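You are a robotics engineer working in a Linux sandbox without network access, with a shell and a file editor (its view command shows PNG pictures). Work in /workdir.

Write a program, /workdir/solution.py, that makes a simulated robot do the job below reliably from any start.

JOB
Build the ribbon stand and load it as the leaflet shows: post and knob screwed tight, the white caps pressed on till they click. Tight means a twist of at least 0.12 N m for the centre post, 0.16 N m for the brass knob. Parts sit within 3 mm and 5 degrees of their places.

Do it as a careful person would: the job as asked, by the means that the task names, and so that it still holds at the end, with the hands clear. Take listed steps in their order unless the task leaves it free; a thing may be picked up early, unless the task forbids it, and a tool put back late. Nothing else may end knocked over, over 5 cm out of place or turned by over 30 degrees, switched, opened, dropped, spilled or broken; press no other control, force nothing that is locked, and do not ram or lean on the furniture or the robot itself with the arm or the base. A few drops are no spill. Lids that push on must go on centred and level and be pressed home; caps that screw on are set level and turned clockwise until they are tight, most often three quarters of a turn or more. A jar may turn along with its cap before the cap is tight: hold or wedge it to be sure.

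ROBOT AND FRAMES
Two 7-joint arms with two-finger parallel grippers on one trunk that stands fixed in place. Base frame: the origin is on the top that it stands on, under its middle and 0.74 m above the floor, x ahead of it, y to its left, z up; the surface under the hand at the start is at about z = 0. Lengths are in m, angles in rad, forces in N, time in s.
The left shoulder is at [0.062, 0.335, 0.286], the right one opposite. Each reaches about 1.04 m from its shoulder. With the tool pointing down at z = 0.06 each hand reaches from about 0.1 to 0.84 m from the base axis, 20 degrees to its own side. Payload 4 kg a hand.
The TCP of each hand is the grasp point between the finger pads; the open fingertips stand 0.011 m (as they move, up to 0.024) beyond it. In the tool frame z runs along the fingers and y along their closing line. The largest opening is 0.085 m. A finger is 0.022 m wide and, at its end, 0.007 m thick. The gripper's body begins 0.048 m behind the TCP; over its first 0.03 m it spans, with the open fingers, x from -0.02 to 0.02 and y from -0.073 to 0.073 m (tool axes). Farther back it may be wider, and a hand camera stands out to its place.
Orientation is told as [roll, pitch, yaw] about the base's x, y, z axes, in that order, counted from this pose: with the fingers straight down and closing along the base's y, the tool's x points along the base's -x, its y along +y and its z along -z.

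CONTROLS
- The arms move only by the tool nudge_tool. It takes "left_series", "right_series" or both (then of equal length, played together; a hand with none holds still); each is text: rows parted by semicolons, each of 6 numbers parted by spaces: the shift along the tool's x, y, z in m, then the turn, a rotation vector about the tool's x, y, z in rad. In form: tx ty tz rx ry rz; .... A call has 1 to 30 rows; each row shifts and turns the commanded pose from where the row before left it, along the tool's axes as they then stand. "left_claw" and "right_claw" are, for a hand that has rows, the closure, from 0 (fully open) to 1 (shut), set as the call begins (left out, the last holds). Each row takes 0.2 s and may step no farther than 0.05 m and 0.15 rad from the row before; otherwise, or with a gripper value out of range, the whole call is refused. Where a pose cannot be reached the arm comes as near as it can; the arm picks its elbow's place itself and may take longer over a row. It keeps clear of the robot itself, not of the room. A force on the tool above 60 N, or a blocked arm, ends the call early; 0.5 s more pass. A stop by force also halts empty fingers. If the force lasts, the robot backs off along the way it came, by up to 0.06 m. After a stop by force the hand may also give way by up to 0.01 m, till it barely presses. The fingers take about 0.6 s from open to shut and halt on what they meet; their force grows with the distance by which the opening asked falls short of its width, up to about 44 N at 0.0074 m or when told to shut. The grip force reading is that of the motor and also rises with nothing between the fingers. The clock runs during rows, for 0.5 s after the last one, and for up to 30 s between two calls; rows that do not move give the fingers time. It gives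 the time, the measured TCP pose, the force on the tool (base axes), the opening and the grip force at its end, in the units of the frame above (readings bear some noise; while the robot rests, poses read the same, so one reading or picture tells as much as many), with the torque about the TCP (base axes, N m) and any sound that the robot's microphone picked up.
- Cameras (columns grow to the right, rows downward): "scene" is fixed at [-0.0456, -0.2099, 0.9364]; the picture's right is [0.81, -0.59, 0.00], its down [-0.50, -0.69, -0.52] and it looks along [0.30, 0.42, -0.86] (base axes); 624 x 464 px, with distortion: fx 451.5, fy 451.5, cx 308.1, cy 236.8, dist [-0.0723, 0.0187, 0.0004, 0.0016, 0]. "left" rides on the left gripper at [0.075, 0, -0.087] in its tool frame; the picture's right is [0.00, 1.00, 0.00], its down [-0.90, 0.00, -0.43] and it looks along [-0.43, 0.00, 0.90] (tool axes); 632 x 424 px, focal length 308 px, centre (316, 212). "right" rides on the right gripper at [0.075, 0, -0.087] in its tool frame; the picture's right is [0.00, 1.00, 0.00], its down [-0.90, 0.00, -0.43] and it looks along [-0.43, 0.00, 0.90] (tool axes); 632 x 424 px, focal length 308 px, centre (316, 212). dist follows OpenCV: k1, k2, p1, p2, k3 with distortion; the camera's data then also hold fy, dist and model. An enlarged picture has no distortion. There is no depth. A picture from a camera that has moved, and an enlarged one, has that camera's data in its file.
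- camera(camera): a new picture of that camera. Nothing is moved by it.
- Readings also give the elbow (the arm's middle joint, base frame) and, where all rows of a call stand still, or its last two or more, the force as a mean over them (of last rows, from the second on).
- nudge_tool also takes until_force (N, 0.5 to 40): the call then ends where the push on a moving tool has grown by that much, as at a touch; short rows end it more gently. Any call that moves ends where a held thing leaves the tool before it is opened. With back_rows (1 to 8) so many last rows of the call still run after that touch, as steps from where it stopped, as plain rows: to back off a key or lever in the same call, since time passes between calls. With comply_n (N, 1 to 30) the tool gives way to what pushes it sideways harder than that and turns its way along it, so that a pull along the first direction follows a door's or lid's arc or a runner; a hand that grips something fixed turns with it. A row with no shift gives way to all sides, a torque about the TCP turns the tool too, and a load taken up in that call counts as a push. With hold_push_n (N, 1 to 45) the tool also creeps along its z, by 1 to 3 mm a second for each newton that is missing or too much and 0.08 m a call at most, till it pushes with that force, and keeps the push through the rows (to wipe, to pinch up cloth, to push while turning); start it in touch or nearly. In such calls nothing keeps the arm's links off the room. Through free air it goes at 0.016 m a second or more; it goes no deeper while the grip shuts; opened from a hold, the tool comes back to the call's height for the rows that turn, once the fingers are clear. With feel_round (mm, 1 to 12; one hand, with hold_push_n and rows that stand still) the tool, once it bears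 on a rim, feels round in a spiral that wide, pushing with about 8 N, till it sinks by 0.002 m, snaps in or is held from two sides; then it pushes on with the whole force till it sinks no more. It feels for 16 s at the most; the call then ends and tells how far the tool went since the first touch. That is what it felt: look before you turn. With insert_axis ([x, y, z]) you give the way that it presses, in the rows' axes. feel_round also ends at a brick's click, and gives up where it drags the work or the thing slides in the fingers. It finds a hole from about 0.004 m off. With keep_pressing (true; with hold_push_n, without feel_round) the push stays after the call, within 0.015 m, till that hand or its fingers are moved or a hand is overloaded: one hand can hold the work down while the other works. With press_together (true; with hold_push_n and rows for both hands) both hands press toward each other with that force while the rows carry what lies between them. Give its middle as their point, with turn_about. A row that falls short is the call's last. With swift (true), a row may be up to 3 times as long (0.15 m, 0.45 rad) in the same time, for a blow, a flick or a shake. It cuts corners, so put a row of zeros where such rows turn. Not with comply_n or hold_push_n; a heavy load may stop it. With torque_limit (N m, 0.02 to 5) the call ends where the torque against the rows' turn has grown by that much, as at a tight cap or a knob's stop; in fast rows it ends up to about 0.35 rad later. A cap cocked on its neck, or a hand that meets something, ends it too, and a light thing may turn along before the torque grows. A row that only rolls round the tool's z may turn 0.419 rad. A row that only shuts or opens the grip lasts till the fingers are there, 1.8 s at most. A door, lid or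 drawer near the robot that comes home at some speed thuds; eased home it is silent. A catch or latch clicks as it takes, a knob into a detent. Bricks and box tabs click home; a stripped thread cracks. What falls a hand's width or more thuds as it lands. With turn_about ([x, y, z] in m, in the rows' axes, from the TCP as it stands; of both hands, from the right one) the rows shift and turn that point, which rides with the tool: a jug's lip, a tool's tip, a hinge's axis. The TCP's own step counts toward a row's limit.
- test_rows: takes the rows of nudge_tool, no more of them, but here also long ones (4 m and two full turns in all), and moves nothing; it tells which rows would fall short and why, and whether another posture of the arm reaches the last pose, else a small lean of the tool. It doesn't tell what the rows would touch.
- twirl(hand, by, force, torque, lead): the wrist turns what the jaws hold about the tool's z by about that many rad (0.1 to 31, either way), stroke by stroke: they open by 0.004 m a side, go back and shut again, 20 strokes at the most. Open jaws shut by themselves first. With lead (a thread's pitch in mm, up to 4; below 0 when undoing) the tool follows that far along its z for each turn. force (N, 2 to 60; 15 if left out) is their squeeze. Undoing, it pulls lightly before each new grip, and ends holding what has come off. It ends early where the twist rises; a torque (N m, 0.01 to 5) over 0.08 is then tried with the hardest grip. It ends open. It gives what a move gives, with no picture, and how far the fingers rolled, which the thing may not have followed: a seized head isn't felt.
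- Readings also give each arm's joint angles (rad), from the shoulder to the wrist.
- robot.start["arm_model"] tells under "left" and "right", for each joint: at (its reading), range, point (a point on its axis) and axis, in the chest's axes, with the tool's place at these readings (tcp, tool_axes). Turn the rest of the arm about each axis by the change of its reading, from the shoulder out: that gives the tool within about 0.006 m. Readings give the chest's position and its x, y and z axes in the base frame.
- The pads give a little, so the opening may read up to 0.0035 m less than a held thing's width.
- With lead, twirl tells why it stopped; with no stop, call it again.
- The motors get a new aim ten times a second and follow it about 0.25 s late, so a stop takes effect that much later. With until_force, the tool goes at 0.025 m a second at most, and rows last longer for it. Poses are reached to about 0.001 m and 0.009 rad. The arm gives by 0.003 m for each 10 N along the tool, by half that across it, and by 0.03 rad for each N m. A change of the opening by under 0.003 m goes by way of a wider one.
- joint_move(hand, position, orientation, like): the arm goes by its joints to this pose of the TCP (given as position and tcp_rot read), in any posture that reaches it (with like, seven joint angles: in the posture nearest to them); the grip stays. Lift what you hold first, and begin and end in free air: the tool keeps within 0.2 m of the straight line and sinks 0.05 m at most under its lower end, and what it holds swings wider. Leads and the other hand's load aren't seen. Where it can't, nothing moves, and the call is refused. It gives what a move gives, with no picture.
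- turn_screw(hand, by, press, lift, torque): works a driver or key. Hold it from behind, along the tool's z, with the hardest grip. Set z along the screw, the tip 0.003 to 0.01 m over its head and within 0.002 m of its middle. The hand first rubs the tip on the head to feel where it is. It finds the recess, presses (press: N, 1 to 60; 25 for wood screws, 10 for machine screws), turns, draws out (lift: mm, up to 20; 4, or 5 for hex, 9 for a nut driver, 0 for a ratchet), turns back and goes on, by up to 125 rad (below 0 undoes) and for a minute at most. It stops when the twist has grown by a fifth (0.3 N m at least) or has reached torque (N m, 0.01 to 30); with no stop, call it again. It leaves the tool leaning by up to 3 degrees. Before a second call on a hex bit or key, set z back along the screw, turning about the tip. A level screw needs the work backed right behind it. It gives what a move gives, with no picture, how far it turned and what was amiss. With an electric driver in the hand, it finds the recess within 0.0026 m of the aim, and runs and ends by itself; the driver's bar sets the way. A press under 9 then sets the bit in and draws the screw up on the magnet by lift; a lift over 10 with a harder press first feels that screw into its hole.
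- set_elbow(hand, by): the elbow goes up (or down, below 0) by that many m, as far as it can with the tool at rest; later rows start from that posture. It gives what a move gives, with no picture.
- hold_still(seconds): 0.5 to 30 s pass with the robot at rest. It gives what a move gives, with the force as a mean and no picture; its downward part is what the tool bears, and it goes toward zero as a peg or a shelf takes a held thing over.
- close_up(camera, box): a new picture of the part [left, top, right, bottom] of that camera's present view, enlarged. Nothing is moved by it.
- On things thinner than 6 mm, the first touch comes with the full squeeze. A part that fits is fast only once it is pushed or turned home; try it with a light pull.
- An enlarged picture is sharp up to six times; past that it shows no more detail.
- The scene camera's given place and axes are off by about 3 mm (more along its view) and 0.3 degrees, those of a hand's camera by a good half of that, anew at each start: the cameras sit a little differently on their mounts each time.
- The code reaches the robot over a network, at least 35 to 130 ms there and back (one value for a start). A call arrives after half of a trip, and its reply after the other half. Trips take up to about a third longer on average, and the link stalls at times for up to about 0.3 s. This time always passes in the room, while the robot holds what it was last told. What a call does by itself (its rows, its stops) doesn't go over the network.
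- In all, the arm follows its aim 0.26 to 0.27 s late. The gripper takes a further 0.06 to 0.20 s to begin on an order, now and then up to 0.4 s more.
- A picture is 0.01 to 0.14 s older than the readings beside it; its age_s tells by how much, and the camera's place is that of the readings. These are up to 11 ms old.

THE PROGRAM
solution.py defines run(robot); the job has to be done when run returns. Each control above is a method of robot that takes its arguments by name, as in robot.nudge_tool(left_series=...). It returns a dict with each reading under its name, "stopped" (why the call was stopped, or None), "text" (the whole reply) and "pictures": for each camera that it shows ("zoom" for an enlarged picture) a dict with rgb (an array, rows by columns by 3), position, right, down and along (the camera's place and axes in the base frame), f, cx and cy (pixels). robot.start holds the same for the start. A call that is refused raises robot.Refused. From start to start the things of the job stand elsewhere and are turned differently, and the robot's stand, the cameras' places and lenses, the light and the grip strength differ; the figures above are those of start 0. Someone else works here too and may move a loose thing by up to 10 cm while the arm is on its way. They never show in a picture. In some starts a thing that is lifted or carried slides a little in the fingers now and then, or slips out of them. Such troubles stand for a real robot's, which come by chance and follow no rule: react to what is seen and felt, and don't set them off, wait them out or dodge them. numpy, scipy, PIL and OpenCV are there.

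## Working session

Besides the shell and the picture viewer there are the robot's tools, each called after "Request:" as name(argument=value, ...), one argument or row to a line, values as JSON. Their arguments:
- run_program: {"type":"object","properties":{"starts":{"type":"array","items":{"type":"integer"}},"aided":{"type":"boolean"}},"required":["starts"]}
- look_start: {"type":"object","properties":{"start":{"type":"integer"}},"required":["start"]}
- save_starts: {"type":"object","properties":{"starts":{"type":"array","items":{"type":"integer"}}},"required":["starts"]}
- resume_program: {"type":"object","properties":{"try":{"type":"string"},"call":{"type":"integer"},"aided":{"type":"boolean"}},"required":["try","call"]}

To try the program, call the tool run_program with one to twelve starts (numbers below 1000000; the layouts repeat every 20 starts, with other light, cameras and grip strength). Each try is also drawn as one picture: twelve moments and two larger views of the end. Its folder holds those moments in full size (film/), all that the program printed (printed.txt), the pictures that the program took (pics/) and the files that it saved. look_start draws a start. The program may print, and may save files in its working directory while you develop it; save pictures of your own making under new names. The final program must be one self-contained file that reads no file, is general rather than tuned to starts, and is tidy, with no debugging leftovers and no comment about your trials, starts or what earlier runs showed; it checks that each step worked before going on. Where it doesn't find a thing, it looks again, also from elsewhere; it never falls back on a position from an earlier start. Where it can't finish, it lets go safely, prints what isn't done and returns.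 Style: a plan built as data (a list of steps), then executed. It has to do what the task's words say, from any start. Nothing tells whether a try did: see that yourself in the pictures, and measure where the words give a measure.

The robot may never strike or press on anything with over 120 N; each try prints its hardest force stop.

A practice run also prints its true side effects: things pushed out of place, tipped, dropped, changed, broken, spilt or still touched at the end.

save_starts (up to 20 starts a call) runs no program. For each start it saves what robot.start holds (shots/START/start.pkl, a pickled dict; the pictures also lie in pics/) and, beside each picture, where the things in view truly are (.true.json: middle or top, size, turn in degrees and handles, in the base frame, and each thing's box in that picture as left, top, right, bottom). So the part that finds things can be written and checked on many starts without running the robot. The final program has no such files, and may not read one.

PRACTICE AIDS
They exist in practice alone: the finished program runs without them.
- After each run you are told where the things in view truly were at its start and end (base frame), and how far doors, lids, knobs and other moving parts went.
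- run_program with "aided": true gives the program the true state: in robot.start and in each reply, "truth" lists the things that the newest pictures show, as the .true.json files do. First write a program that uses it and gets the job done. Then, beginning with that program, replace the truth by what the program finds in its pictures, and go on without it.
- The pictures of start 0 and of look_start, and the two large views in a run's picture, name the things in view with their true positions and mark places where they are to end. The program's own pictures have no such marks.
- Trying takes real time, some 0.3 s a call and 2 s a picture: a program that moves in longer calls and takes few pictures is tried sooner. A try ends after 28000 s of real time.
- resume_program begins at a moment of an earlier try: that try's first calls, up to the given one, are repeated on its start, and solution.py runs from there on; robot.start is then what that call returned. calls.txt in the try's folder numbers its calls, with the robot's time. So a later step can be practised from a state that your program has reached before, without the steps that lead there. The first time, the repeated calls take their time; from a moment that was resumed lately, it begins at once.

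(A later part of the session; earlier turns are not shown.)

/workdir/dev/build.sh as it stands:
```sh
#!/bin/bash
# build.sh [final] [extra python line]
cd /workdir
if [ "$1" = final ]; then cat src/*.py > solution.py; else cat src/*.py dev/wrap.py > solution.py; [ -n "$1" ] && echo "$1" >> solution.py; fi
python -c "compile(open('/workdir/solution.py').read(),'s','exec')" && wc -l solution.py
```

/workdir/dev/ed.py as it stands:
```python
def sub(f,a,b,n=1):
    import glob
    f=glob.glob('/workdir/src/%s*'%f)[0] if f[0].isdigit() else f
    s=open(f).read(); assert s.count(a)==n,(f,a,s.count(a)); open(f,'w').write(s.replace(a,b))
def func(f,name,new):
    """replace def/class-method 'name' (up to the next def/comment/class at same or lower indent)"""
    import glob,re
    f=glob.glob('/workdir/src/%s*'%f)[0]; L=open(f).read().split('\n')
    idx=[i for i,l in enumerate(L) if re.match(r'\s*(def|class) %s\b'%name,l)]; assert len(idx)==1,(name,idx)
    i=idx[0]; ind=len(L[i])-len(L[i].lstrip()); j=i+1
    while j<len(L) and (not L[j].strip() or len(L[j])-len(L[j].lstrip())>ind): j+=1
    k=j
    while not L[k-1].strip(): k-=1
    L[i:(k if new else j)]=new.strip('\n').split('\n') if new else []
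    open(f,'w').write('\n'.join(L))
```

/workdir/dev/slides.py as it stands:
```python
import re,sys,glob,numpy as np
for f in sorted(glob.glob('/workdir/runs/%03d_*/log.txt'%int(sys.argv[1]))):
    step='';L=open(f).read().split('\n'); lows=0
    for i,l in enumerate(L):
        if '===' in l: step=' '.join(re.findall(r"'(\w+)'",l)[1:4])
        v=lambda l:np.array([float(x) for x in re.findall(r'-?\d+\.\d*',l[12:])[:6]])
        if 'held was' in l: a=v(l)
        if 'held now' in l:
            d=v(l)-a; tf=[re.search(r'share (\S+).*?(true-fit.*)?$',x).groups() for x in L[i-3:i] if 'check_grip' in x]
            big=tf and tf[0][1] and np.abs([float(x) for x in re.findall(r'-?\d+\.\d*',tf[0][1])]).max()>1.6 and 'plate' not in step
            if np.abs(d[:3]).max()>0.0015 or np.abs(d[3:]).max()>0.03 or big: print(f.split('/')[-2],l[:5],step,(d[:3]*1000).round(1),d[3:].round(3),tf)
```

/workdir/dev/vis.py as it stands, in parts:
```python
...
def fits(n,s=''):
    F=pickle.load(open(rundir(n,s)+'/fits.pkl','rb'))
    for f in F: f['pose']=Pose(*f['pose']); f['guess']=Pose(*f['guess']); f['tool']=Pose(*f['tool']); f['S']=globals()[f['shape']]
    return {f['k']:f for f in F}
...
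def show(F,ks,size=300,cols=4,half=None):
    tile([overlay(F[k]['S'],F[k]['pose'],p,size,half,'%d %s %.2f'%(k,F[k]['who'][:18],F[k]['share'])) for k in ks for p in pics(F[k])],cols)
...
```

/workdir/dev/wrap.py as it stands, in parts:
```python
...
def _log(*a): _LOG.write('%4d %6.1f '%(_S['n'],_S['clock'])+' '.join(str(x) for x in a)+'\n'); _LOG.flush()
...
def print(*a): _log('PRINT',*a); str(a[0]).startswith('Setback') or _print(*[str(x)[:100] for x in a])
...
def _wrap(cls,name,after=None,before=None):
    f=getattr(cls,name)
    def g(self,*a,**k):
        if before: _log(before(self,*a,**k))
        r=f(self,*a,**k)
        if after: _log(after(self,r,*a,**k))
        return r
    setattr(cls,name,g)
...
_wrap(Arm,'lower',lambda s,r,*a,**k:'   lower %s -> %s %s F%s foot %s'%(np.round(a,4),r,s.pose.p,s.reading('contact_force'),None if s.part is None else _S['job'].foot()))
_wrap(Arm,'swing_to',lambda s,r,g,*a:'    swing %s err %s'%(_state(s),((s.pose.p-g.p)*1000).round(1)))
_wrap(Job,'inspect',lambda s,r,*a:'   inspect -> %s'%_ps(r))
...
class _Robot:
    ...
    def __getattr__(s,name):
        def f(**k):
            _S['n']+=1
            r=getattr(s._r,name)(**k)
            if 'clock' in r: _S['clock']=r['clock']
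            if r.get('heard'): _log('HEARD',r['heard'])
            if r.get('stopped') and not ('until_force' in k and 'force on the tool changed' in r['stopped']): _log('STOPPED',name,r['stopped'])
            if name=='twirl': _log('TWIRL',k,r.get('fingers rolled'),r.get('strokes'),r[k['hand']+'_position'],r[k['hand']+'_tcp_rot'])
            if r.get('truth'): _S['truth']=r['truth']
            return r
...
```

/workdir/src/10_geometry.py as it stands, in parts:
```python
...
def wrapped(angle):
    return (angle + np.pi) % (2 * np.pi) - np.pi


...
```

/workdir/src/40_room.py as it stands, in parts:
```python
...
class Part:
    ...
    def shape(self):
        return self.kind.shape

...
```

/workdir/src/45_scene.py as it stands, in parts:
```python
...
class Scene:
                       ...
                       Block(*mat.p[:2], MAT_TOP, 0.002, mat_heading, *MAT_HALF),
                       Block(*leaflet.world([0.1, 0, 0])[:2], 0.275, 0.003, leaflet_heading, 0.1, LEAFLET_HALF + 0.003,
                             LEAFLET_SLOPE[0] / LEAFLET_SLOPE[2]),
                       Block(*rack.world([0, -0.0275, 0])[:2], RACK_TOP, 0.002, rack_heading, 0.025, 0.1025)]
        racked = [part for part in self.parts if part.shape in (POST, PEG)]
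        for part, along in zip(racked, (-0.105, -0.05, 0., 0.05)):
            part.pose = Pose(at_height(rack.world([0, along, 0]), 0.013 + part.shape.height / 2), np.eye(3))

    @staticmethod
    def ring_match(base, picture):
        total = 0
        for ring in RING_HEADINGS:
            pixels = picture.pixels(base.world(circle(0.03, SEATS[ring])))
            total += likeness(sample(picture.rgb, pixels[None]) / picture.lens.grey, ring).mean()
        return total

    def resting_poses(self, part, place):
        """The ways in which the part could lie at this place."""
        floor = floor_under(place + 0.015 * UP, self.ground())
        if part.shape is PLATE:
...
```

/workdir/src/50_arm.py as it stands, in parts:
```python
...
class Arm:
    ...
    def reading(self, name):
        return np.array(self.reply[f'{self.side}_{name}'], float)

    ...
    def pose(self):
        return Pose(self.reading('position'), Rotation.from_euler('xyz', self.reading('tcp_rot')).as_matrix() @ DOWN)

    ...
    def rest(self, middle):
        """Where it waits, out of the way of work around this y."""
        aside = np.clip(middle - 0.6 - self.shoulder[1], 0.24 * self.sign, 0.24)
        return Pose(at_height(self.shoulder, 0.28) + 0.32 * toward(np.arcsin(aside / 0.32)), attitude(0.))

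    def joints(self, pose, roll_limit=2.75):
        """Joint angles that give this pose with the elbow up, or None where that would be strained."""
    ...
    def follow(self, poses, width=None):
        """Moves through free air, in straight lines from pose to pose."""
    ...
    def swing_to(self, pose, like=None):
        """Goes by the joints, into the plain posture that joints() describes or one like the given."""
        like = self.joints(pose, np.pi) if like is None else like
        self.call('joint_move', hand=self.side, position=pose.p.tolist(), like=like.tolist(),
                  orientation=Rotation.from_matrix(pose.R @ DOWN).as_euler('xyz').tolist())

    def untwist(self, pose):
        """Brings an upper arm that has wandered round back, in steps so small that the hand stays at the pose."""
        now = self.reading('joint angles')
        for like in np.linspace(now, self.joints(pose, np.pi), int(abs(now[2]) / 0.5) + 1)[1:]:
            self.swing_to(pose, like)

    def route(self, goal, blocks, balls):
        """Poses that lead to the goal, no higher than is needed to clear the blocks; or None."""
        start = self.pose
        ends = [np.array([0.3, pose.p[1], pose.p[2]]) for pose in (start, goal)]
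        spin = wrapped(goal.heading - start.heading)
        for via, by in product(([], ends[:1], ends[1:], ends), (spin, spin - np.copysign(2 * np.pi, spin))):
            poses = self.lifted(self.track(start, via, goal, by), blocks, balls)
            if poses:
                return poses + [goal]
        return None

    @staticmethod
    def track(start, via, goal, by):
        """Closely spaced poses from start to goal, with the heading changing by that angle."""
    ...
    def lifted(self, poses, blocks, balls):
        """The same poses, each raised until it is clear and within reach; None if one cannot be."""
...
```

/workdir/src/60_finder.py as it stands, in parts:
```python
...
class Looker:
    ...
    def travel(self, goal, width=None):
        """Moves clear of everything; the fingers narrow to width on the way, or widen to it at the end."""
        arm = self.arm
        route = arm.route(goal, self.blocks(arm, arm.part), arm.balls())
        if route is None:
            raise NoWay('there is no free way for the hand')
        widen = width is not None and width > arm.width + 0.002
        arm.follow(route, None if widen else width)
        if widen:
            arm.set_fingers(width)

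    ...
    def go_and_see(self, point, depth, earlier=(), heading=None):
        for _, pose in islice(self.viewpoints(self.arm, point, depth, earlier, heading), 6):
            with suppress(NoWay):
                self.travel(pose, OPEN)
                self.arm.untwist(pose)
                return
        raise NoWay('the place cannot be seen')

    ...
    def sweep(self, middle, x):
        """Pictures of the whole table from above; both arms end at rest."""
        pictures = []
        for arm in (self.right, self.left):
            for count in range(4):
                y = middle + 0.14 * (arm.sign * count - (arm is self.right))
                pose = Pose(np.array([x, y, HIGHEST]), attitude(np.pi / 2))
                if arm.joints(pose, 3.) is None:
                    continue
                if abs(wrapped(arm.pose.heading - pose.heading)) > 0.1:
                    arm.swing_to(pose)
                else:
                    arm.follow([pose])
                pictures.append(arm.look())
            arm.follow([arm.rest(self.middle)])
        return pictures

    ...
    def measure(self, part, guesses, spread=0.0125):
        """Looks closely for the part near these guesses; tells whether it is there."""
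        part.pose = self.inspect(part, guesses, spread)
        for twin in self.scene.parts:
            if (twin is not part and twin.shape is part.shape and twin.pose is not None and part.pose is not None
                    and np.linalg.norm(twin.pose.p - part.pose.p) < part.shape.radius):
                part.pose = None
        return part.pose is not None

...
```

```bash
cd /workdir && python - <<'EOF'
import sys; sys.path.insert(0,'dev')
from ed import *
sub('60',"< part.shape.radius):\n","< 0.012):\n")
func('50','untwist','''
    def cruise(self, poses, width=None):
        """Follows a long way; the upper arm wanders round on it and is turned back now and then, in small steps."""
        for first in range(0, len(poses), 10):
            leg = poses[first:first + 10]
            self.follow(leg, width)
            now, plain = self.reading('joint angles'), self.joints(leg[-1], np.pi)
            if plain is not None:
                for like in np.linspace(now, plain, int(abs(now[2]) / 0.3) + 1)[1:]:
                    self.swing_to(leg[-1], like)
''')
func('50','route','''
    def route(self, goal, blocks, balls):
        """Poses that lead to the goal, no higher than is needed to clear the blocks; or None."""
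        start = self.pose
        first, last = (np.array([0.3, pose.p[1], pose.p[2]]) for pose in (start, goal))
        hub = np.array([0.3, np.clip(last[1], self.shoulder[1] - 0.3, self.shoulder[1] + 0.3), last[2]])
        spin = wrapped(goal.heading - start.heading)
        for via, by in product(([], [first], [last], [first, last], [hub]), (spin, spin - np.copysign(2 * np.pi, spin))):
            poses = self.lifted(self.track(via, goal, by), blocks, balls)
            if poses:
                return poses + [goal]
        return None
''')
sub('50',"""    @staticmethod
    def track(start, via, goal, by):
        \"\"\"Closely spaced poses from start to goal, with the heading changing by that angle.\"\"\"
""","""    def track(self, via, goal, by):
        \"\"\"Closely spaced poses from here to the goal, with the heading changing by that angle.\"\"\"
        start = self.pose
""")
sub('60',"arm.follow(route, None","arm.cruise(route, None")
sub('60',"                self.arm.untwist(pose)\n","")
sub('60',"                    arm.follow([pose])\n","                    arm.cruise(arm.track([], pose, 0.))\n")
sub('60',"arm.follow([arm.rest(self.middle)])","arm.cruise(arm.track([], arm.rest(self.middle), -np.pi / 2))")
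sub('dev/wrap.py',"_wrap(Arm,'swing_to'","0 and _wrap(Arm,'swing_to'")
sub('dev/wrap.py',"            if r.get('heard')","            for _a in ('left','right'):\n                _q=r.get(_a+'_joint angles')\n                if _q is not None and abs(_q[2])>1.1 and _S['n']>20: _log('TWIST',_a,np.round(_q,2))\n            if r.get('heard')")
EOF
python dev/undef.py | grep -v "unused local"; dev/build.sh
```

```text
unused globals {'run'}
unused methods {'lean'}
long lines [641, 709, 713, 882, 1012, 1425, 1493, 1507]
1653 solution.py
```

Request:
run_program(
  starts=[0,2,3,8,9,15,18,19],
  aided=true,
)

```text
start 0: the program ran to its end; ended at 1904 s after 1232 calls; force stops 0; side effects: none; picture: runs/023_start0/film.png
truly, at the start (base frame, m): stand peg middle [0.42, 0.57, 0.076], turned -90.0 degrees; stand peg middle [0.42, 0.52, 0.076], turned -90.0 degrees; stand peg middle [0.42, 0.47, 0.076], turned -90.0 degrees; ribbon spool middle [0.342, 0.0, 0.02], turned 41.0 degrees; ribbon spool middle [0.413, -0.188, 0.013], turned 110.0 degrees; ribbon spool middle [0.113, 0.113, 0.013], turned -123.0 degrees; tape roll middle [0.351, -0.081, 0.02], turned -26.0 degrees; tape roll middle [0.198, 0.007, 0.02], turned 32.0 degrees; tape roll middle [0.546, -0.036, 0.013], turned 14.0 degrees; twine bobbin middle [0.34, 0.083, 0.02], turned 11.0 degrees; twine bobbin middle [0.428, -0.015, 0.02], turned 34.0 degrees; twine bobbin middle [0.436, 0.096, 0.02], turned -146.0 degrees; top plate middle [0.289, 0.532, 0.027], turned -80.0 degrees; centre post middle [0.42, 0.415, 0.066], turned -90.0 degrees; peg cap middle [0.504, 0.555, 0.01], turned 176.0 degrees; peg cap middle [0.353, 0.419, 0.017], turned -42.0 degrees
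truly, at the end (base frame, m): stand peg middle [0.289, 0.299, 0.076], turned -79.0 degrees; stand peg middle [0.286, 0.202, 0.076], turned -136.0 degrees; ribbon spool middle [0.372, 0.25, 0.046], turned 41.0 degrees; ribbon spool middle [0.371, 0.249, 0.072], turned 112.0 degrees; ribbon spool middle [0.372, 0.248, 0.098], turned -123.0 degrees; tape roll middle [0.287, 0.298, 0.046], turned -29.0 degrees; tape roll middle [0.287, 0.3, 0.072], turned -29.0 degrees; tape roll middle [0.288, 0.298, 0.098], turned -46.0 degrees; twine bobbin middle [0.288, 0.202, 0.046], turned -94.0 degrees; twine bobbin middle [0.287, 0.202, 0.072], turned 33.0 degrees; twine bobbin middle [0.286, 0.202, 0.098], turned -146.0 degrees; top plate middle [0.33, 0.249, 0.121], turned -94.0 degrees; centre post middle [0.315, 0.25, 0.086], turned -89.0 degrees; peg cap middle [0.29, 0.3, 0.138], turned 162.0 degrees; peg cap middle [0.285, 0.203, 0.138], turned 2.0 degrees; peg cap middle [0.125, 0.274, 0.01], turned 55.0 degrees
Stopping, as the white cap could not be mounted. Not mounted: white cap, white cap.

start 2: the program ran to its end; ended at 1565 s after 959 calls; force stops 0; side effects: none; picture: runs/023_start2/film.png
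truly, at the start (base frame, m): stand peg middle [0.42, 0.27, 0.076], turned -90.0 degrees; stand peg middle [0.42, 0.22, 0.076], turned -90.0 degrees; stand peg middle [0.42, 0.17, 0.076], turned -90.0 degrees; ribbon spool middle [0.349, -0.201, 0.02], turned -80.0 degrees; ribbon spool middle [0.54, -0.275, 0.013], turned -141.0 degrees; ribbon spool middle [0.213, -0.492, 0.013], turned -156.0 degrees; tape roll middle [0.278, -0.317, 0.02], turned -3.0 degrees; tape roll middle [0.405, -0.36, 0.02], turned -25.0 degrees; tape roll middle [0.427, -0.212, 0.02], turned -52.0 degrees; twine bobbin middle [0.309, -0.474, 0.013], turned -40.0 degrees; twine bobbin middle [0.205, -0.314, 0.02], turned -167.0 degrees; twine bobbin middle [0.133, -0.26, 0.013], turned 158.0 degrees; top plate middle [0.289, 0.232, 0.027], turned -80.0 degrees; centre post middle [0.42, 0.115, 0.066], turned -90.0 degrees; peg cap middle [0.2, 0.0, 0.017], turned -89.0 degrees; peg cap middle [0.208, 0.113, 0.017], turned 88.0 degrees
truly, at the end (base frame, m): stand peg middle [0.371, -0.051, 0.076], turned -47.0 degrees; stand peg middle [0.288, -0.001, 0.076], turned -77.0 degrees; stand peg middle [0.286, -0.098, 0.076], turned -91.0 degrees; ribbon spool middle [0.371, -0.05, 0.046], turned -81.0 degrees; ribbon spool middle [0.372, -0.052, 0.072], turned -126.0 degrees; ribbon spool middle [0.371, -0.052, 0.098], turned -156.0 degrees; tape roll middle [0.287, -0.001, 0.046], turned 116.0 degrees; tape roll middle [0.287, 0.0, 0.072], turned 20.0 degrees; tape roll middle [0.288, -0.002, 0.098], turned -23.0 degrees; twine bobbin middle [0.287, -0.099, 0.046], turned 169.0 degrees; twine bobbin middle [0.286, -0.099, 0.072], turned 164.0 degrees; twine bobbin middle [0.285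, -0.098, 0.098], turned 143.0 degrees; top plate middle [0.329, -0.05, 0.121], turned -93.0 degrees; centre post middle [0.315, -0.05, 0.086], turned -84.0 degrees; peg cap middle [0.2, 0.0, 0.017], turned -89.0 degrees; peg cap middle [0.285, -0.097, 0.138], turned 103.0 degrees
Stopping, as the white cap could not be mounted. Not mounted: white cap, white cap, white cap.

start 3: the program ran to its end; ended at 1309 s after 866 calls; force stops 0; side effects: none; picture: runs/023_start3/film.png
truly, at the start (base frame, m): stand peg middle [0.42, 0.27, 0.076], turned -90.0 degrees; stand peg middle [0.42, 0.22, 0.076], turned -90.0 degrees; stand peg middle [0.42, 0.17, 0.076], turned -90.0 degrees; ribbon spool middle [0.254, -0.495, 0.013], turned -21.0 degrees; ribbon spool middle [0.405, -0.423, 0.02], turned -23.0 degrees; ribbon spool middle [0.431, -0.22, 0.02], turned -31.0 degrees; tape roll middle [0.137, -0.145, 0.013], turned 127.0 degrees; tape roll middle [0.178, -0.034, 0.017], turned -174.0 degrees; tape roll middle [0.316, -0.303, 0.02], turned -35.0 degrees; twine bobbin middle [0.437, -0.326, 0.02], turned -174.0 degrees; twine bobbin middle [0.345, -0.197, 0.02], turned -65.0 degrees; twine bobbin middle [0.588, -0.299, 0.013], turned 100.0 degrees; top plate middle [0.289, 0.232, 0.027], turned -80.0 degrees; centre post middle [0.42, 0.115, 0.066], turned -90.0 degrees; peg cap middle [0.318, 0.081, 0.017], turned 2.0 degrees; peg cap middle [0.53, 0.248, 0.01], turned -103.0 degrees
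truly, at the end (base frame, m): stand peg middle [0.371, -0.05, 0.076], turned -56.0 degrees; stand peg middle [0.287, -0.002, 0.076], turned -75.0 degrees; stand peg middle [0.287, -0.099, 0.076], turned -92.0 degrees; ribbon spool middle [0.37, -0.05, 0.046], turned 5.0 degrees; ribbon spool middle [0.372, -0.051, 0.072], turned -27.0 degrees; ribbon spool middle [0.372, -0.049, 0.098], turned -75.0 degrees; tape roll middle [0.287, 0.0, 0.046], turned -130.0 degrees; tape roll middle [0.287, -0.004, 0.072], turned 171.0 degrees; tape roll middle [0.286, -0.001, 0.098], turned 24.0 degrees; twine bobbin middle [0.286, -0.097, 0.046], turned 106.0 degrees; twine bobbin middle [0.286, -0.099, 0.072], turned -80.0 degrees; twine bobbin middle [0.286, -0.1, 0.098], turned -170.0 degrees; top plate middle [0.329, -0.051, 0.121], turned -90.0 degrees; centre post middle [0.315, -0.05, 0.086], turned -80.0 degrees; peg cap middle [0.318, 0.081, 0.017], turned 2.0 degrees; peg cap middle [0.53, 0.248, 0.01], turned -103.0 degrees
Stopping, as the brass knob could not be mounted. Not mounted: brass knob, white cap, white cap, whi

start 8: the program ran to its end; ended at 426 s after 261 calls; force stops 0; side effects: none; picture: runs/023_start8/film.png
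truly, at the start (base frame, m): stand peg middle [0.42, 0.47, 0.076], turned -90.0 degrees; stand peg middle [0.42, 0.42, 0.076], turned -90.0 degrees; stand peg middle [0.42, 0.37, 0.076], turned -90.0 degrees; ribbon spool middle [0.504, -0.222, 0.013], turned 106.0 degrees; ribbon spool middle [0.174, 0.004, 0.017], turned -61.0 degrees; ribbon spool middle [0.37, -0.269, 0.013], turned 99.0 degrees; tape roll middle [0.168, 0.218, 0.013], turned 91.0 degrees; tape roll middle [0.263, 0.006, 0.02], turned -44.0 degrees; twine bobbin middle [0.445, 0.1, 0.02], turned 12.0 degrees; twine bobbin middle [0.205, -0.079, 0.02], turned -117.0 degrees; twine bobbin middle [0.286, -0.109, 0.02], turned -20.0 degrees; top plate middle [0.289, 0.432, 0.027], turned -80.0 degrees; centre post middle [0.42, 0.315, 0.066], turned -90.0 degrees; peg cap middle [0.559, 0.502, 0.01], turned 64.0 degrees; peg cap middle [0.212, 0.33, 0.017], turned 30.0 degrees; peg cap middle [0.185, 0.094, 0.013], turned 151.0 degrees
truly, at the end (base frame, m): stand peg middle [0.42, 0.47, 0.076], turned -90.0 degrees; stand peg middle [0.42, 0.42, 0.076], turned -90.0 degrees; stand peg middle [0.42, 0.37, 0.076], turned -90.0 degrees; ribbon spool middle [0.504, -0.222, 0.013], turned 106.0 degrees; ribbon spool middle [0.174, 0.004, 0.017], turned -61.0 degrees; ribbon spool middle [0.37, -0.269, 0.013], turned 99.0 degrees; tape roll middle [0.144, -0.22, 0.013], turned 147.0 degrees; tape roll middle [0.166, 0.219, 0.013], turned 90.0 degrees; tape roll middle [0.263, 0.006, 0.02], turned -44.0 degrees; twine bobbin middle [0.445, 0.1, 0.02], turned 12.0 degrees; twine bobbin middle [0.205, -0.079, 0.02], turned -117.0 degrees; twine bobbin middle [0.286, -0.109, 0.02], turned -20.0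 degrees; top plate middle [0.289, 0.432, 0.027], turned -80.0 degrees; centre post middle [0.204, 0.212, 0.018], turned 144.0 degrees; peg cap middle [0.559, 0.502, 0.01], turned 64.0 degrees; peg cap middle [0.212, 0.33, 0.017], turned 30.0 degrees
Stopping, as the brown post could not be mounted. Not mounted: brown post, wood peg, wood peg, wood

start 9: the program ran to its end; ended at 1964 s after 1172 calls; force stops 0; side effects: none; picture: runs/023_start9/film.png
truly, at the start (base frame, m): stand peg middle [0.42, 0.47, 0.076], turned -90.0 degrees; stand peg middle [0.42, 0.42, 0.076], turned -90.0 degrees; stand peg middle [0.42, 0.37, 0.076], turned -90.0 degrees; ribbon spool middle [0.33, -0.092, 0.02], turned -90.0 degrees; ribbon spool middle [0.443, -0.177, 0.02], turned -139.0 degrees; ribbon spool middle [0.452, 0.171, 0.02], turned -90.0 degrees; tape roll middle [0.216, -0.018, 0.02], turned -99.0 degrees; tape roll middle [0.33, -0.008, 0.02], turned -90.0 degrees; tape roll middle [0.458, -0.273, 0.013], turned -150.0 degrees; twine bobbin middle [0.35, -0.173, 0.02], turned 13.0 degrees; twine bobbin middle [0.438, -0.038, 0.02], turned -46.0 degrees; top plate middle [0.289, 0.432, 0.027], turned -80.0 degrees; centre post middle [0.42, 0.315, 0.066], turned -90.0 degrees; peg cap middle [0.177, 0.066, 0.01], turned 87.0 degrees; peg cap middle [0.529, 0.39, 0.01], turned -54.0 degrees; peg cap middle [0.108, 0.243, 0.01], turned 168.0 degrees
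truly, at the end (base frame, m): stand peg middle [0.371, 0.149, 0.076], turned -59.0 degrees; stand peg middle [0.288, 0.199, 0.076], turned -100.0 degrees; stand peg middle [0.286, 0.102, 0.076], turned -104.0 degrees; ribbon spool middle [0.372, 0.15, 0.046], turned -120.0 degrees; ribbon spool middle [0.372, 0.15, 0.072], turned -154.0 degrees; ribbon spool middle [0.372, 0.149, 0.098], turned -90.0 degrees; tape roll middle [0.288, 0.199, 0.046], turned -9.0 degrees; tape roll middle [0.287, 0.198, 0.072], turned -165.0 degrees; tape roll middle [0.287, 0.199, 0.098], turned -164.0 degrees; twine bobbin middle [0.287, 0.102, 0.046], turned -12.0 degrees; twine bobbin middle [0.287, 0.102, 0.072], turned 29.0 degrees; twine bobbin middle [0.286, 0.102, 0.098], turned -46.0 degrees; top plate middle [0.33, 0.149, 0.121], turned -93.0 degrees; centre post middle [0.315, 0.15, 0.086], turned -103.0 degrees; peg cap middle [0.177, 0.066, 0.01], turned 87.0 degrees; peg cap middle [0.285, 0.103, 0.138], turned -54.0 degrees
Stopping, as the white cap could not be mounted. Not mounted: white cap, white cap, white cap.

start 15: the program ran to its end; ended at 1727 s after 1193 calls; force stops 0; side effects: none; picture: runs/023_start15/film.png
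truly, at the start (base frame, m): stand peg middle [0.42, 0.37, 0.076], turned -90.0 degrees; stand peg middle [0.42, 0.32, 0.076], turned -90.0 degrees; stand peg middle [0.42, 0.27, 0.076], turned -90.0 degrees; ribbon spool middle [0.413, -0.13, 0.02], turned -81.0 degrees; ribbon spool middle [0.414, -0.312, 0.02], turned -168.0 degrees; ribbon spool middle [0.487, -0.234, 0.017], turned -108.0 degrees; tape roll middle [0.313, -0.152, 0.02], turned -60.0 degrees; tape roll middle [0.277, -0.386, 0.013], turned 142.0 degrees; twine bobbin middle [0.066, -0.15, 0.013], turned 66.0 degrees; twine bobbin middle [0.176, 0.081, 0.017], turned -154.0 degrees; twine bobbin middle [0.232, -0.095, 0.02], turned 72.0 degrees; top plate middle [0.289, 0.332, 0.027], turned -80.0 degrees; centre post middle [0.42, 0.215, 0.066], turned -90.0 degrees; peg cap middle [0.391, 0.482, 0.01], turned 141.0 degrees; peg cap middle [0.198, 0.217, 0.017], turned 81.0 degrees; peg cap middle [0.109, 0.161, 0.01], turned -145.0 degrees
truly, at the end (base frame, m): stand peg middle [0.371, 0.05, 0.076], turned -46.0 degrees; stand peg middle [0.287, 0.098, 0.076], turned -90.0 degrees; stand peg middle [0.287, 0.002, 0.076], turned -104.0 degrees; ribbon spool middle [0.37, 0.049, 0.046], turned -21.0 degrees; ribbon spool middle [0.37, 0.05, 0.072], turned 163.0 degrees; ribbon spool middle [0.372, 0.05, 0.098], turned -108.0 degrees; tape roll middle [0.288, 0.097, 0.046], turned -109.0 degrees; tape roll middle [0.289, 0.098, 0.072], turned -90.0 degrees; tape roll middle [0.287, 0.097, 0.098], turned 156.0 degrees; twine bobbin middle [0.288, 0.001, 0.046], turned -53.0 degrees; twine bobbin middle [0.286, 0.0, 0.072], turned 131.0 degrees; twine bobbin middle [0.288, 0.001, 0.098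], turned 57.0 degrees; top plate middle [0.33, 0.049, 0.121], turned -90.0 degrees; centre post middle [0.315, 0.05, 0.086], turned -97.0 degrees; peg cap middle [0.391, 0.482, 0.01], turned 141.0 degrees; peg cap middle [0.198, 0.217, 0.017], turned 81.0 degrees
Stopping, as the brass knob could not be mounted. Not mounted: brass knob, white cap, white cap, whi

start 18: the program ran to its end; ended at 911 s after 525 calls; force stops 0; side effects: none; picture: runs/023_start18/film.png
truly, at the start (base frame, m): stand peg middle [0.42, 0.57, 0.076], turned -90.0 degrees; stand peg middle [0.42, 0.52, 0.076], turned -90.0 degrees; stand peg middle [0.42, 0.47, 0.076], turned -90.0 degrees; ribbon spool middle [0.259, -0.006, 0.02], turned 119.0 degrees; ribbon spool middle [0.433, -0.179, 0.013], turned 77.0 degrees; ribbon spool middle [0.378, 0.105, 0.02], turned -87.0 degrees; tape roll middle [0.152, -0.094, 0.013], turned -122.0 degrees; tape roll middle [0.056, 0.108, 0.013], turned -135.0 degrees; tape roll middle [0.454, 0.306, 0.02], turned -14.0 degrees; twine bobbin middle [0.334, -0.116, 0.02], turned -67.0 degrees; top plate middle [0.289, 0.532, 0.027], turned -80.0 degrees; centre post middle [0.42, 0.415, 0.066], turned -90.0 degrees; peg cap middle [0.447, 0.224, 0.017], turned 43.0 degrees; peg cap middle [0.444, 0.672, 0.01], turned 8.0 degrees; brass knob middle [0.301, 0.648, 0.012], turned 49.0 degrees; peg block middle [0.42, 0.492, 0.02], turned -90.0 degrees
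truly, at the end (base frame, m): stand peg middle [0.371, 0.25, 0.076], turned -151.0 degrees; stand peg middle [0.287, 0.299, 0.076], turned -60.0 degrees; stand peg middle [0.287, 0.202, 0.076], turned -136.0 degrees; ribbon spool middle [0.371, 0.25, 0.046], turned -151.0 degrees; ribbon spool middle [0.433, -0.179, 0.013], turned 77.0 degrees; ribbon spool middle [0.378, 0.105, 0.02], turned -87.0 degrees; tape roll middle [0.286, 0.3, 0.046], turned -18.0 degrees; tape roll middle [0.056, 0.108, 0.013], turned -135.0 degrees; tape roll middle [0.454, 0.306, 0.02], turned -14.0 degrees; twine bobbin middle [0.287, 0.201, 0.046], turned 160.0 degrees; twine bobbin middle [0.287, 0.201, 0.072], turned 159.0 degrees; twine bobbin middle [0.334, -0.116, 0.02], turned -67.0 degrees; top plate middle [0.289, 0.532, 0.027], turned -80.0 degrees; centre post middle [0.315, 0.25, 0.086], turned -87.0 degrees; peg cap middle [0.447, 0.224, 0.017], turned 43.0 degrees; peg cap middle [0.444, 0.672, 0.01], turned 8.0 degrees
Stopping, as the yellow tape could not be mounted. Not mounted: yellow tape, pink spool, cream bobbi

start 19: the program ran to its end; ended at 598 s after 335 calls; force stops 0; side effects: none; picture: runs/023_start19/film.png
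truly, at the start (base frame, m): stand peg middle [0.42, 0.57, 0.076], turned -90.0 degrees; stand peg middle [0.42, 0.52, 0.076], turned -90.0 degrees; stand peg middle [0.42, 0.47, 0.076], turned -90.0 degrees; ribbon spool middle [0.175, 0.072, 0.017], turned -164.0 degrees; ribbon spool middle [0.416, -0.076, 0.02], turned -90.0 degrees; ribbon spool middle [0.242, -0.1, 0.02], turned -38.0 degrees; tape roll middle [0.343, 0.082, 0.02], turned 26.0 degrees; tape roll middle [0.171, 0.322, 0.016], turned 1.0 degrees; tape roll middle [0.474, -0.18, 0.013], turned 140.0 degrees; twine bobbin middle [0.457, 0.046, 0.02], turned 58.0 degrees; twine bobbin middle [0.33, -0.093, 0.02], turned 139.0 degrees; twine bobbin middle [0.507, -0.09, 0.013], turned 98.0 degrees; top plate middle [0.289, 0.532, 0.027], turned -80.0 degrees; centre post middle [0.42, 0.415, 0.066], turned -90.0 degrees; peg cap middle [0.515, 0.345, 0.01], turned 42.0 degrees; peg cap middle [0.498, 0.276, 0.01], turned 178.0 degrees
truly, at the end (base frame, m): stand peg middle [0.287, 0.299, 0.076], turned -165.0 degrees; stand peg middle [0.287, 0.202, 0.076], turned -104.0 degrees; stand peg middle [0.419, 0.47, 0.076], turned -90.0 degrees; ribbon spool middle [0.175, 0.072, 0.017], turned -164.0 degrees; ribbon spool middle [0.416, -0.076, 0.02], turned -90.0 degrees; ribbon spool middle [0.242, -0.1, 0.02], turned -38.0 degrees; tape roll middle [0.343, 0.082, 0.02], turned 26.0 degrees; tape roll middle [0.17, 0.322, 0.016], turned 1.0 degrees; tape roll middle [0.474, -0.18, 0.013], turned 140.0 degrees; twine bobbin middle [0.457, 0.046, 0.02], turned 58.0 degrees; twine bobbin middle [0.33, -0.093, 0.02], turned 139.0 degrees; twine bobbin middle [0.507, -0.09, 0.013], turned 98.0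 degrees; top plate middle [0.289, 0.532, 0.027], turned -80.0 degrees; centre post middle [0.315, 0.25, 0.086], turned -82.0 degrees; peg cap middle [0.515, 0.345, 0.01], turned 42.0 degrees; peg cap middle [0.498, 0.276, 0.01], turned 178.0 degrees
Stopping, as the wood peg could not be mounted. Not mounted: wood peg, green bobbin, blue tape, red
```

```bash
cd /workdir; cat > dev/sum.sh <<'EOF'
#!/bin/bash
for d in /workdir/runs/$(printf %03d $1)_*; do echo "## $(basename $d)"; grep -E "PRINT|STOPPED|END|Error|TWIST|HEARD" $d/log.txt | grep -vE "rose to the torque|Stopping" | cut -c1-${2:-150} | uniq -f2 -c | sed 's/^ *1 /  /; s/PRINT Setback://'; done
EOF
chmod +x dev/sum.sh; dev/sum.sh 23
```

```text
## 023_start0
    90  149.0 TWIST left [-0.66 -0.5  -1.72  2.46 -0.17  0.74  1.39]
    91  150.3 TWIST left [-0.61 -0.62 -1.59  2.45 -0.32  0.8   1.59]
    93  153.3 TWIST left [-1.95 -0.29 -1.89  2.25 -0.26  0.71  2.52]
    94  154.2 TWIST left [-1.92 -0.3  -1.86  2.25 -0.27  0.71  2.54]
   129  261.0 TWIST left [-0.62  1.06 -1.67  2.33  1.13  1.3   3.06]
   130  312.6 TWIST left [-0.62  0.7  -1.35  2.34  0.96  0.88  1.84]
   131  313.6 TWIST left [-0.84  0.61 -1.64  2.22  0.71  1.09  2.04]
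   132  315.6 TWIST left [-0.52  0.52 -1.35  2.    0.57  1.1   1.62]
   562  874.4  the pink spool does not sit right.
   825 1340.6 TWIST left [-0.7   0.96 -1.79  2.25  0.96  1.34  3.06]
   826 1392.1 TWIST left [-0.67  0.35 -1.18  2.26  0.46  0.8   1.29]
   827 1392.9 TWIST left [-0.86  0.26 -1.35  2.18  0.32  0.92  1.44]
   828 1394.5 TWIST left [-0.55  0.41 -1.16  1.94  0.44  1.08  1.32]
   874 1452.1 HEARD snap
      7  883 1461.8  the white cap does not sit right.
  1069 1698.5 HEARD snap
      8 1078 1708.0  the white cap does not sit right.
  1232 1903.7 END cpu 59 real 2741 mem 260
## 023_start15
   137  291.9 TWIST left [ 0.05  0.87 -1.27  2.    0.98  1.07  2.98]
   787 1214.9  the brown plate does not go onto its seat.
   864 1322.7 STOPPED nudge_tool stopped in row 8 (right hand): the held thing left the tool; the commanded pose is now the measured one
   864 1322.7  the brass knob slipped out of the fingers.
   926 1420.0 STOPPED nudge_tool stopped in row 9 (left hand): the held thing left the tool; the commanded pose is now the measured one
   926 1420.0  the brass knob slipped out of the fingers.
   950 1449.4  the fingers did not close squarely on the brass knob.
  1031 1535.2  the brass knob does not go onto its seat.
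  1054 1567.1  the fingers did not close squarely on the brass knob.
  1142 1655.6  the brass knob does not go onto its seat.
  1184 1711.1 STOPPED twirl the jaws are shut, and hold nothing
  1185 1711.9  the brass knob did not come tight (the jaws are shut, and hold nothing).
  1193 1726.7 END cpu 58 real 1973 mem 249
## 023_start18
   122  258.8 TWIST left [-0.63  1.07 -1.68  2.34  1.13  1.3   3.06]
   123  310.6 TWIST left [-0.63  0.73 -1.36  2.33  0.96  0.91  1.84]
   124  311.6 TWIST left [-0.83  0.64 -1.65  2.2   0.71  1.12  2.04]
   125  313.7 TWIST left [-0.54  0.52 -1.37  2.01  0.58  1.09  1.62]
      7  439  769.1  there is no free way for the hand.
   525  911.4 END cpu 41 real 949 mem 250
## 023_start19
   121  250.7 TWIST left [-0.64  0.96 -1.59  2.34  1.1   1.17  3.06]
   122  301.6 TWIST left [-0.54  0.54 -1.13  2.34  0.8   0.71  1.6 ]
   123  302.6 TWIST left [-0.85  0.42 -1.47  2.21  0.53  0.95  1.86]
   124  304.2 TWIST left [-0.51  0.48 -1.31  2.01  0.53  1.06  1.74]
      2  170  376.0  the fingers did not close squarely on the wood peg.
      3  277  518.5  the hands cannot get at the wood peg.
   313  566.8  the fingers did not close squarely on the wood peg.
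   329  588.6  the wood peg is no longer where it was seen.
      2  331  591.4  the place cannot be seen.
   335  597.8 END cpu 38 real 670 mem 248
## 023_start2
   135  277.1 TWIST left [ 0.34  0.89 -1.1   1.75  0.91  1.09  2.96]
   724 1164.1 TWIST right [ 1.75  0.86  1.58  1.98 -0.9   1.31 -3.06]
   725 1224.5 TWIST right [ 1.75  0.86  1.57  1.99 -0.91  1.3  -3.05]
   774 1332.6 HEARD snap
      9  783 1342.0  the white cap does not sit right.
   959 1564.7 END cpu 48 real 2097 mem 250
## 023_start3
   239  475.3  the wood peg slipped out of the fingers.
   259  510.5 TWIST right [-0.82 -0.63 -1.54  2.36 -0.57  0.46 -0.36]
   260  511.5 TWIST right [-0.83 -0.66 -1.5   2.36 -0.65  0.48 -0.27]
   261  512.4 TWIST right [-0.82 -0.66 -1.5   2.36 -0.65  0.48 -0.27]
   829 1264.4  the brass knob sits too crooked in the fingers.
      6  833 1268.3  there is no free spot on the mat.
   859 1295.0 HEARD thud
   866 1308.5 END cpu 48 real 1476 mem 252
## 023_start8
   171  276.6 STOPPED twirl the jaws are shut, and hold nothing
   172  277.7  the brown post did not come tight (the jaws are shut, and hold nothing).
      6  192  301.8  the hands cannot get at the brown post.
   261  426.4 END cpu 33 real 404 mem 241
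## 023_start9
   138  302.2 TWIST left [-0.28  0.85 -1.4   2.2   1.02  1.04  3.03]
   711 1172.6  the fingers did not close squarely on the brass knob.
   760 1229.1 HEARD thud
   762 1232.6 STOPPED twirl the jaws are shut, and hold nothing
   763 1233.5  the brass knob did not come tight (the jaws are shut, and hold nothing).
   790 1271.1  the brass knob is no longer where it was seen.
   874 1457.8 TWIST left [-0.33  0.9  -1.66  2.13  0.96  1.3   3.06]
   875 1517.8 TWIST left [-0.33  0.92 -1.66  2.13  0.97  1.31  3.06]
   969 1686.1  the white cap does not go onto its seat.
  1017 1748.2 HEARD snap
      8 1026 1758.9  the white cap does not sit right.
  1172 1963.9 END cpu 63 real 2871 mem 249
```

```bash
cd /workdir; cat > dev/lg.sh <<'EOF'
#!/bin/bash
# lg.sh run start from to [grep -v pattern]
awk -v a=$3 -v b=$4 '$1>=a && $1<=b' /workdir/runs/$(printf %03d $1)_start$2/log.txt | grep -vE "${5:-settle|travel|held was|inspect ->}" | sed -E 's/ +/ /g; s/^ ?([0-9]+) [0-9.]+ /\1 /; s/ sup [0-9.-]+//; s/\[ /[/g; s/ \]/]/g' | cut -c1-170
EOF
chmod +x dev/lg.sh; dev/lg.sh 23 8 100 192; echo; dev/lg.sh 23 2 715 800
```

```text
113 fit 13 inspect<g CAP [0.1849 0.0954 0.0128] ax[-0.445 0.014 0.895] share 0.59 d [1.6 -3.3 3.3] true-fit [0.1 -1.4 0.2]
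113 fit 14 inspect<g CAP [0.1849 0.0954 0.0128] ax[-0.446 0.016 0.895] share 0.59 d [0. 0. -0.] true-fit [0.1 -1.4 0.2]
113 === ('screw_on', 'brown', 'post', 'middle', 0.012, 0.0, 0.17) cpu 18 real 217
129 fit 15 inspect<g POST [0.4203 0.3148 0.0625] ax[-0.003 -0.003 1.] share 0.45 d [0.8 -2.1 -3.] true-fit [-0.3 0.2 3.5]
129 fit 16 inspect<g POST [0.4205 0.3155 0.0647] ax[-0.002 -0.001 1.] share 0.56 d [0.2 0.7 2.2] true-fit [-0.5 -0.5 1.3]
129 grasp left cost 0.10 [0.4205 0.3155 0.0842] h1.40 l0.00 held [0. 0. 0.0194] slant -0.00 put None
134 fit 17 pick_up<fetch POST [0.4202 0.3154 0.0647] ax[-0.002 -0.001 1.] share 0.56 d [-0.3 -0.1 0.] true-fit [-0.2 -0.4 1.3]
135 lower [0.0678 5. 0.004] -> False [0.4192 0.315 0.0866] F[0. 0.6 0.3] foot None
138 fingers 0.000 -> 0.0216 42.3 N F[0.8 -0.6 0.7] [0.4204 0.3156 0.0846]
143 fit 18 check_base<engage BASE [0.3152 0.1507 0.033] ax[0. 0. 1.] share 0.68 d [0. 0.1 0.] 
145 fit 19 check_grip<g POST [0.3155 0.1505 0.1174] ax[-0.009 -0.004 1.] share 0.11 d [0.1 0.1 0.] 
145 fit 20 check_grip<g POST [0.3167 0.1522 0.1064] ax[-0.164 -0.198 0.966] share 0.21 d [3.2 4. -11.4] true-fit [4.3 4.8 -17.4]
145 held now [0.0021 -0.0002 0.0308] ax[-0.255 0.004 -0.967]
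151 lower [0.019 3.] -> True [0.3199 0.1553 0.1345] F[0. 0. 2.5] foot [0.316 0.1505 0.0517]
155 lower [0.0246 3.] -> True [0.3193 0.155 0.1345] F[0.6 -0.1 0.1] foot [0.3152 0.1507 0.0517]
158 lower [0.0246 3.] -> True [0.3191 0.1565 0.1345] F[0.6 -0.8 -0.4] foot [0.315 0.1522 0.0517]
162 fit 21 check_base<engage BASE [0.3151 0.1504 0.033] ax[0. 0. 1.] share 0.66 d [-0.1 -0.3 0.] 
164 fit 22 check_grip<g POST [0.3152 0.1526 0.1075] ax[0.006 -0.014 1.] share 0.17 d [0. 0.5 0.] true-fit [2.8 4.4 -17.5]
164 fit 23 check_grip<g POST [0.3139 0.1506 0.0959] ax[0.068 0.076 0.995] share 0.26 d [2.5 3.1 -13.5] true-fit [4.1 6.4 -5.9]
164 held now [0.0032 -0.0002 0.0425] ax[-0.157 0.003 -0.988]
166 lower [0.019 3.] -> True [0.3157 0.1529 0.134] F[-0.6 1. 0.] foot [0.3133 0.1499 0.039]
167 fingers 0.033 -> 0.0329 0.1 N F[-0.3 0.4 -0.3] [0.3157 0.1529 0.134]
171 STOPPED twirl the jaws are shut, and hold nothing
171 TWIRL {'hand': 'left', 'by': 31.0, 'force': 20.0, 'torque': 0.17, 'lead': 1.25} 0.0 0 [0.3156, 0.1507, 0.1338] [0.002, -0.002, -2.269]
172 PRINT Setback: the brown post did not come tight (the jaws are shut, and hold nothing).
174 fingers 0.011 -> 0.0105 0.0 N F[1. -0.9 0.8] [0.315 0.1507 0.1875]
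177 fingers 0.085 -> 0.0850 0.1 N F[0.4 -0.1 0.4] [0.3593 0.0964 0.2137]
182 fit 24 inspect<g POST [0.313 0.1469 0.0867] ax[0.027 0.013 1.] share 0.05 d [-0.4 -3.2 -4.9] 
182 fit 25 inspect<g POST [0.3131 0.1464 0.0864] ax[0.034 -0.001 0.999] share 0.05 d [0.1 -0.4 -0.3] 
192 fit 26 inspect<g POST [0.2046 0.2131 0.0172] ax[-0.589 -0.808 -0.014] share 0.63 d [-12.8 -18.7 -42.3] true-fit [-0.6 -1.1 0.8]
192 fit 27 inspect<g POST [0.2046 0.213 0.0172] ax[-0.589 -0.808 -0.014] share 0.63 d [0. -0. 0.] true-fit [-0.6 -1. 0.8]
192 PRINT Setback: the hands cannot get at the brown post.

716 fit 131 check_grip<g KNOB [0.315 -0.0505 0.1702] ax[-0.001 0.016 1.] share 0.49 d [0. -0.5 0.1] 
716 fit 132 check_grip<g KNOB [0.3149 -0.0502 0.1707] ax[-0.002 0.021 1.] share 0.49 d [-0.3 2.5 0.2] 
716 held now [-0.0005 -0. 0.0189] ax[-0. 0.001 -1.]
719 lower [0.02 3.] -> True [0.3146 -0.049 0.1681] F[-0.3 -1.1 -0.7] foot [0.3147 -0.0496 0.1371]
722 lower [0.0219 3.] -> True [0.315 -0.0501 0.1639] F[1.5 0.9 0.] foot [0.3151 -0.0507 0.1329]
723 fingers 0.041 -> 0.0409 0.0 N F[0.3 -0.1 -0.1] [0.315 -0.0501 0.1638]
724 TWIST right [1.75 0.86 1.58 1.98 -0.9 1.31 -3.06]
724 TWIRL {'hand': 'right', 'by': 31.0, 'force': 20.0, 'torque': 0.22, 'lead': 1.25} 17.453 6 [0.3145, -0.05, 0.1609] [-0.002, -0.002, -0.066]
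725 TWIST right [1.75 0.86 1.57 1.99 -0.91 1.3 -3.05]
725 TWIRL {'hand': 'right', 'by': 31.0, 'force': 20.0, 'torque': 0.22, 'lead': 1.25} 12.566 5 [0.3151, -0.0503, 0.1584] [0.005, -0.005, -0.061]
726 STOPPED twirl the twist at the wrist rose to the torque asked for
726 TWIRL {'hand': 'right', 'by': 31.0, 'force': 20.0, 'torque': 0.22, 'lead': 1.25} 7.854 5 [0.315, -0.0504, 0.1565] [-0.006, 0.014, 2.339]
731 fingers 0.085 -> 0.0852 0.1 N F[0.4 -0.4 -0.4] [0.3582 0.0052 0.2173]
736 fit 133 inspect<g KNOB [0.3147 -0.0504 0.1372] ax[-0.01 0.016 1.] share 0.54 d [-0. -0.1 0.2] 
736 fit 134 inspect<g KNOB [0.3147 -0.0504 0.1372] ax[-0.009 0.016 1.] share 0.54 d [-0. -0. -0.] 
736 === ('click_on', 'white', 'cap', 'green', 0.106, 0.095, 0.0) cpu 42 real 1665
742 fit 135 inspect<g CAP [0.2075 0.1128 0.0154] ax[-0.023 0.028 0.999] share 0.59 d [-0.9 0.3 -1.1] true-fit [0.5 0.2 1.6]
742 fit 136 inspect<g CAP [0.2075 0.1127 0.0154] ax[-0.027 0.034 0.999] share 0.59 d [0. -0. -0.] true-fit [0.5 0.3 1.6]
742 grasp right cost 1.31 [0.2075 0.1128 0.0329] h0.16 l0.00 held [0. 0. 0.0175] slant -0.02 put None
749 fit 137 pick_up<fetch CAP [0.2078 0.1126 0.0154] ax[-0.028 0.034 0.999] share 0.58 d [0.3 -0.2 0.] true-fit [0.2 0.4 1.6]
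750 lower [0.0279 5. 0.004] -> False [0.2054 0.113 0.0356] F[-0.3 0.3 0.1] foot None
752 fingers 0.000 -> 0.0192 36.4 N F[0.6 0. 0.2] [0.2077 0.1125 0.0333]
757 fit 138 check_base<engage BASE [0.3146 -0.0506 0.033] ax[0. 0. 1.] share 0.28 d [-0.1 -0.3 0.] 
759 fit 139 check_grip<g CAP [0.2864 -0.0994 0.1691] ax[0.004 -0.002 1.] share 0.30 d [-0.5 -0.4 0.] true-fit [0.6 0.4 1.9]
759 fit 140 check_grip<g CAP [0.2868 -0.0992 0.1697] ax[0.004 -0.002 1.] share 0.30 d [2.1 0.8 0.2] true-fit [0.2 0.2 1.3]
759 held now [-0.0007 0.0002 0.0179] ax[-0.023 0.001 -1.]
762 lower [0.018 3.] -> True [0.2888 -0.0963 0.1641] F[-0.8 0.9 1.1] foot [0.2877 -0.0969 0.1367]
767 lower [0.0174 3.] -> True [0.288 -0.0986 0.1641] F[0.8 -0.5 1.3] foot [0.2869 -0.0992 0.1367]
773 lower [0.018 3.] -> True [0.286 -0.0973 0.1542] F[-1.4 1.7 1.9] foot [0.2849 -0.0979 0.1268]
774 HEARD snap
774 lower [0.008 6. 0.001] -> True [0.2858 -0.0972 0.1534] F[-2.1 0.8 0.7] foot [0.2848 -0.0978 0.126]
775 fingers 0.031 -> 0.0311 0.0 N F[0.8 -0.2 -0.5] [0.2869 -0.0974 0.1533]
778 fingers 0.085 -> 0.0845 0.1 N F[0.6 -0.4 -0.2] [0.248 -0.0413 0.2129]
783 fit 141 inspect<g CAP [0.2847 -0.0974 0.1363] ax[-0.008 -0.02 1.] share 0.50 d [-1.9 1.6 -1.2] true-fit [0.3 0.4 1.7]
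783 fit 142 inspect<g CAP [0.2847 -0.0974 0.1363] ax[-0.001 -0.022 1.] share 0.50 d [0. 0. 0.] true-fit [0.3 0.4 1.7]
783 PRINT Setback: the white cap does not sit right.
791 fit 143 inspect<g CAP [0.2847 -0.0974 0.1372] ax[-0.024 0.072 0.997] share 0.43 d [-0. -0. 0.9] true-fit [0.3 0.4 0.8]
791 fit 144 inspect<g CAP [0.2847 -0.0975 0.1373] ax[-0.014 0.085 0.996] share 0.44 d [-0. -0.1 0.] true-fit [0.3 0.5 0.7]
794 lower [0.0108 5. 0.003] -> False [0.284 -0.0989 0.175] F[-0.1 -0.3 -1.1] foot None
795 lower [0.018 14. 0.001] -> True [0.2841 -0.0974 0.1708] F[-0.6 0.8 1.5] foot None
798 fingers 0.085 -> 0.0851 0.0 N F[0.4 -0.1 -0.4] [0.2343 -0.0521 0.2116]
```

```bash
cd /workdir
python - <<'EOF'
exec(open('dev/vis.py').read())
F=fits(23,8); show(F,[19,20,22,23],size=320,half=0.09)
for k in (17,19,22):
    f=F[k]; t=[t for t in f['truth'] if 'post' in t['name']]; print(k,f['tool'].p,f['tool'].heading,f['width'],t)
EOF
```

```text
17 [0.4205 0.3155 0.155 ] 1.4015646536691335 0.033 [{'name': 'centre post', 'centre': [0.42, 0.315, 0.066], 'size': [0.022, 0.022, 0.105], 'yaw': -90.0, 'tilt': 0, 'foot_top_z': [0.013, 0.118]}]
19 [0.3154 0.1505 0.1372] 0.8695886535871268 0.022 [{'name': 'centre post', 'centre': [0.321, 0.157, 0.089], 'size': [0.022, 0.022, 0.105], 'yaw': -121.0, 'tilt': 21, 'foot_top_z': [0.036, 0.143]}]
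22 [0.3191 0.1565 0.1378] 0.872592653589793 0.022 [{'name': 'centre post', 'centre': [0.318, 0.157, 0.09], 'size': [0.022, 0.022, 0.105], 'yaw': -121.0, 'tilt': 12, 'foot_top_z': [0.036, 0.144]}]
```

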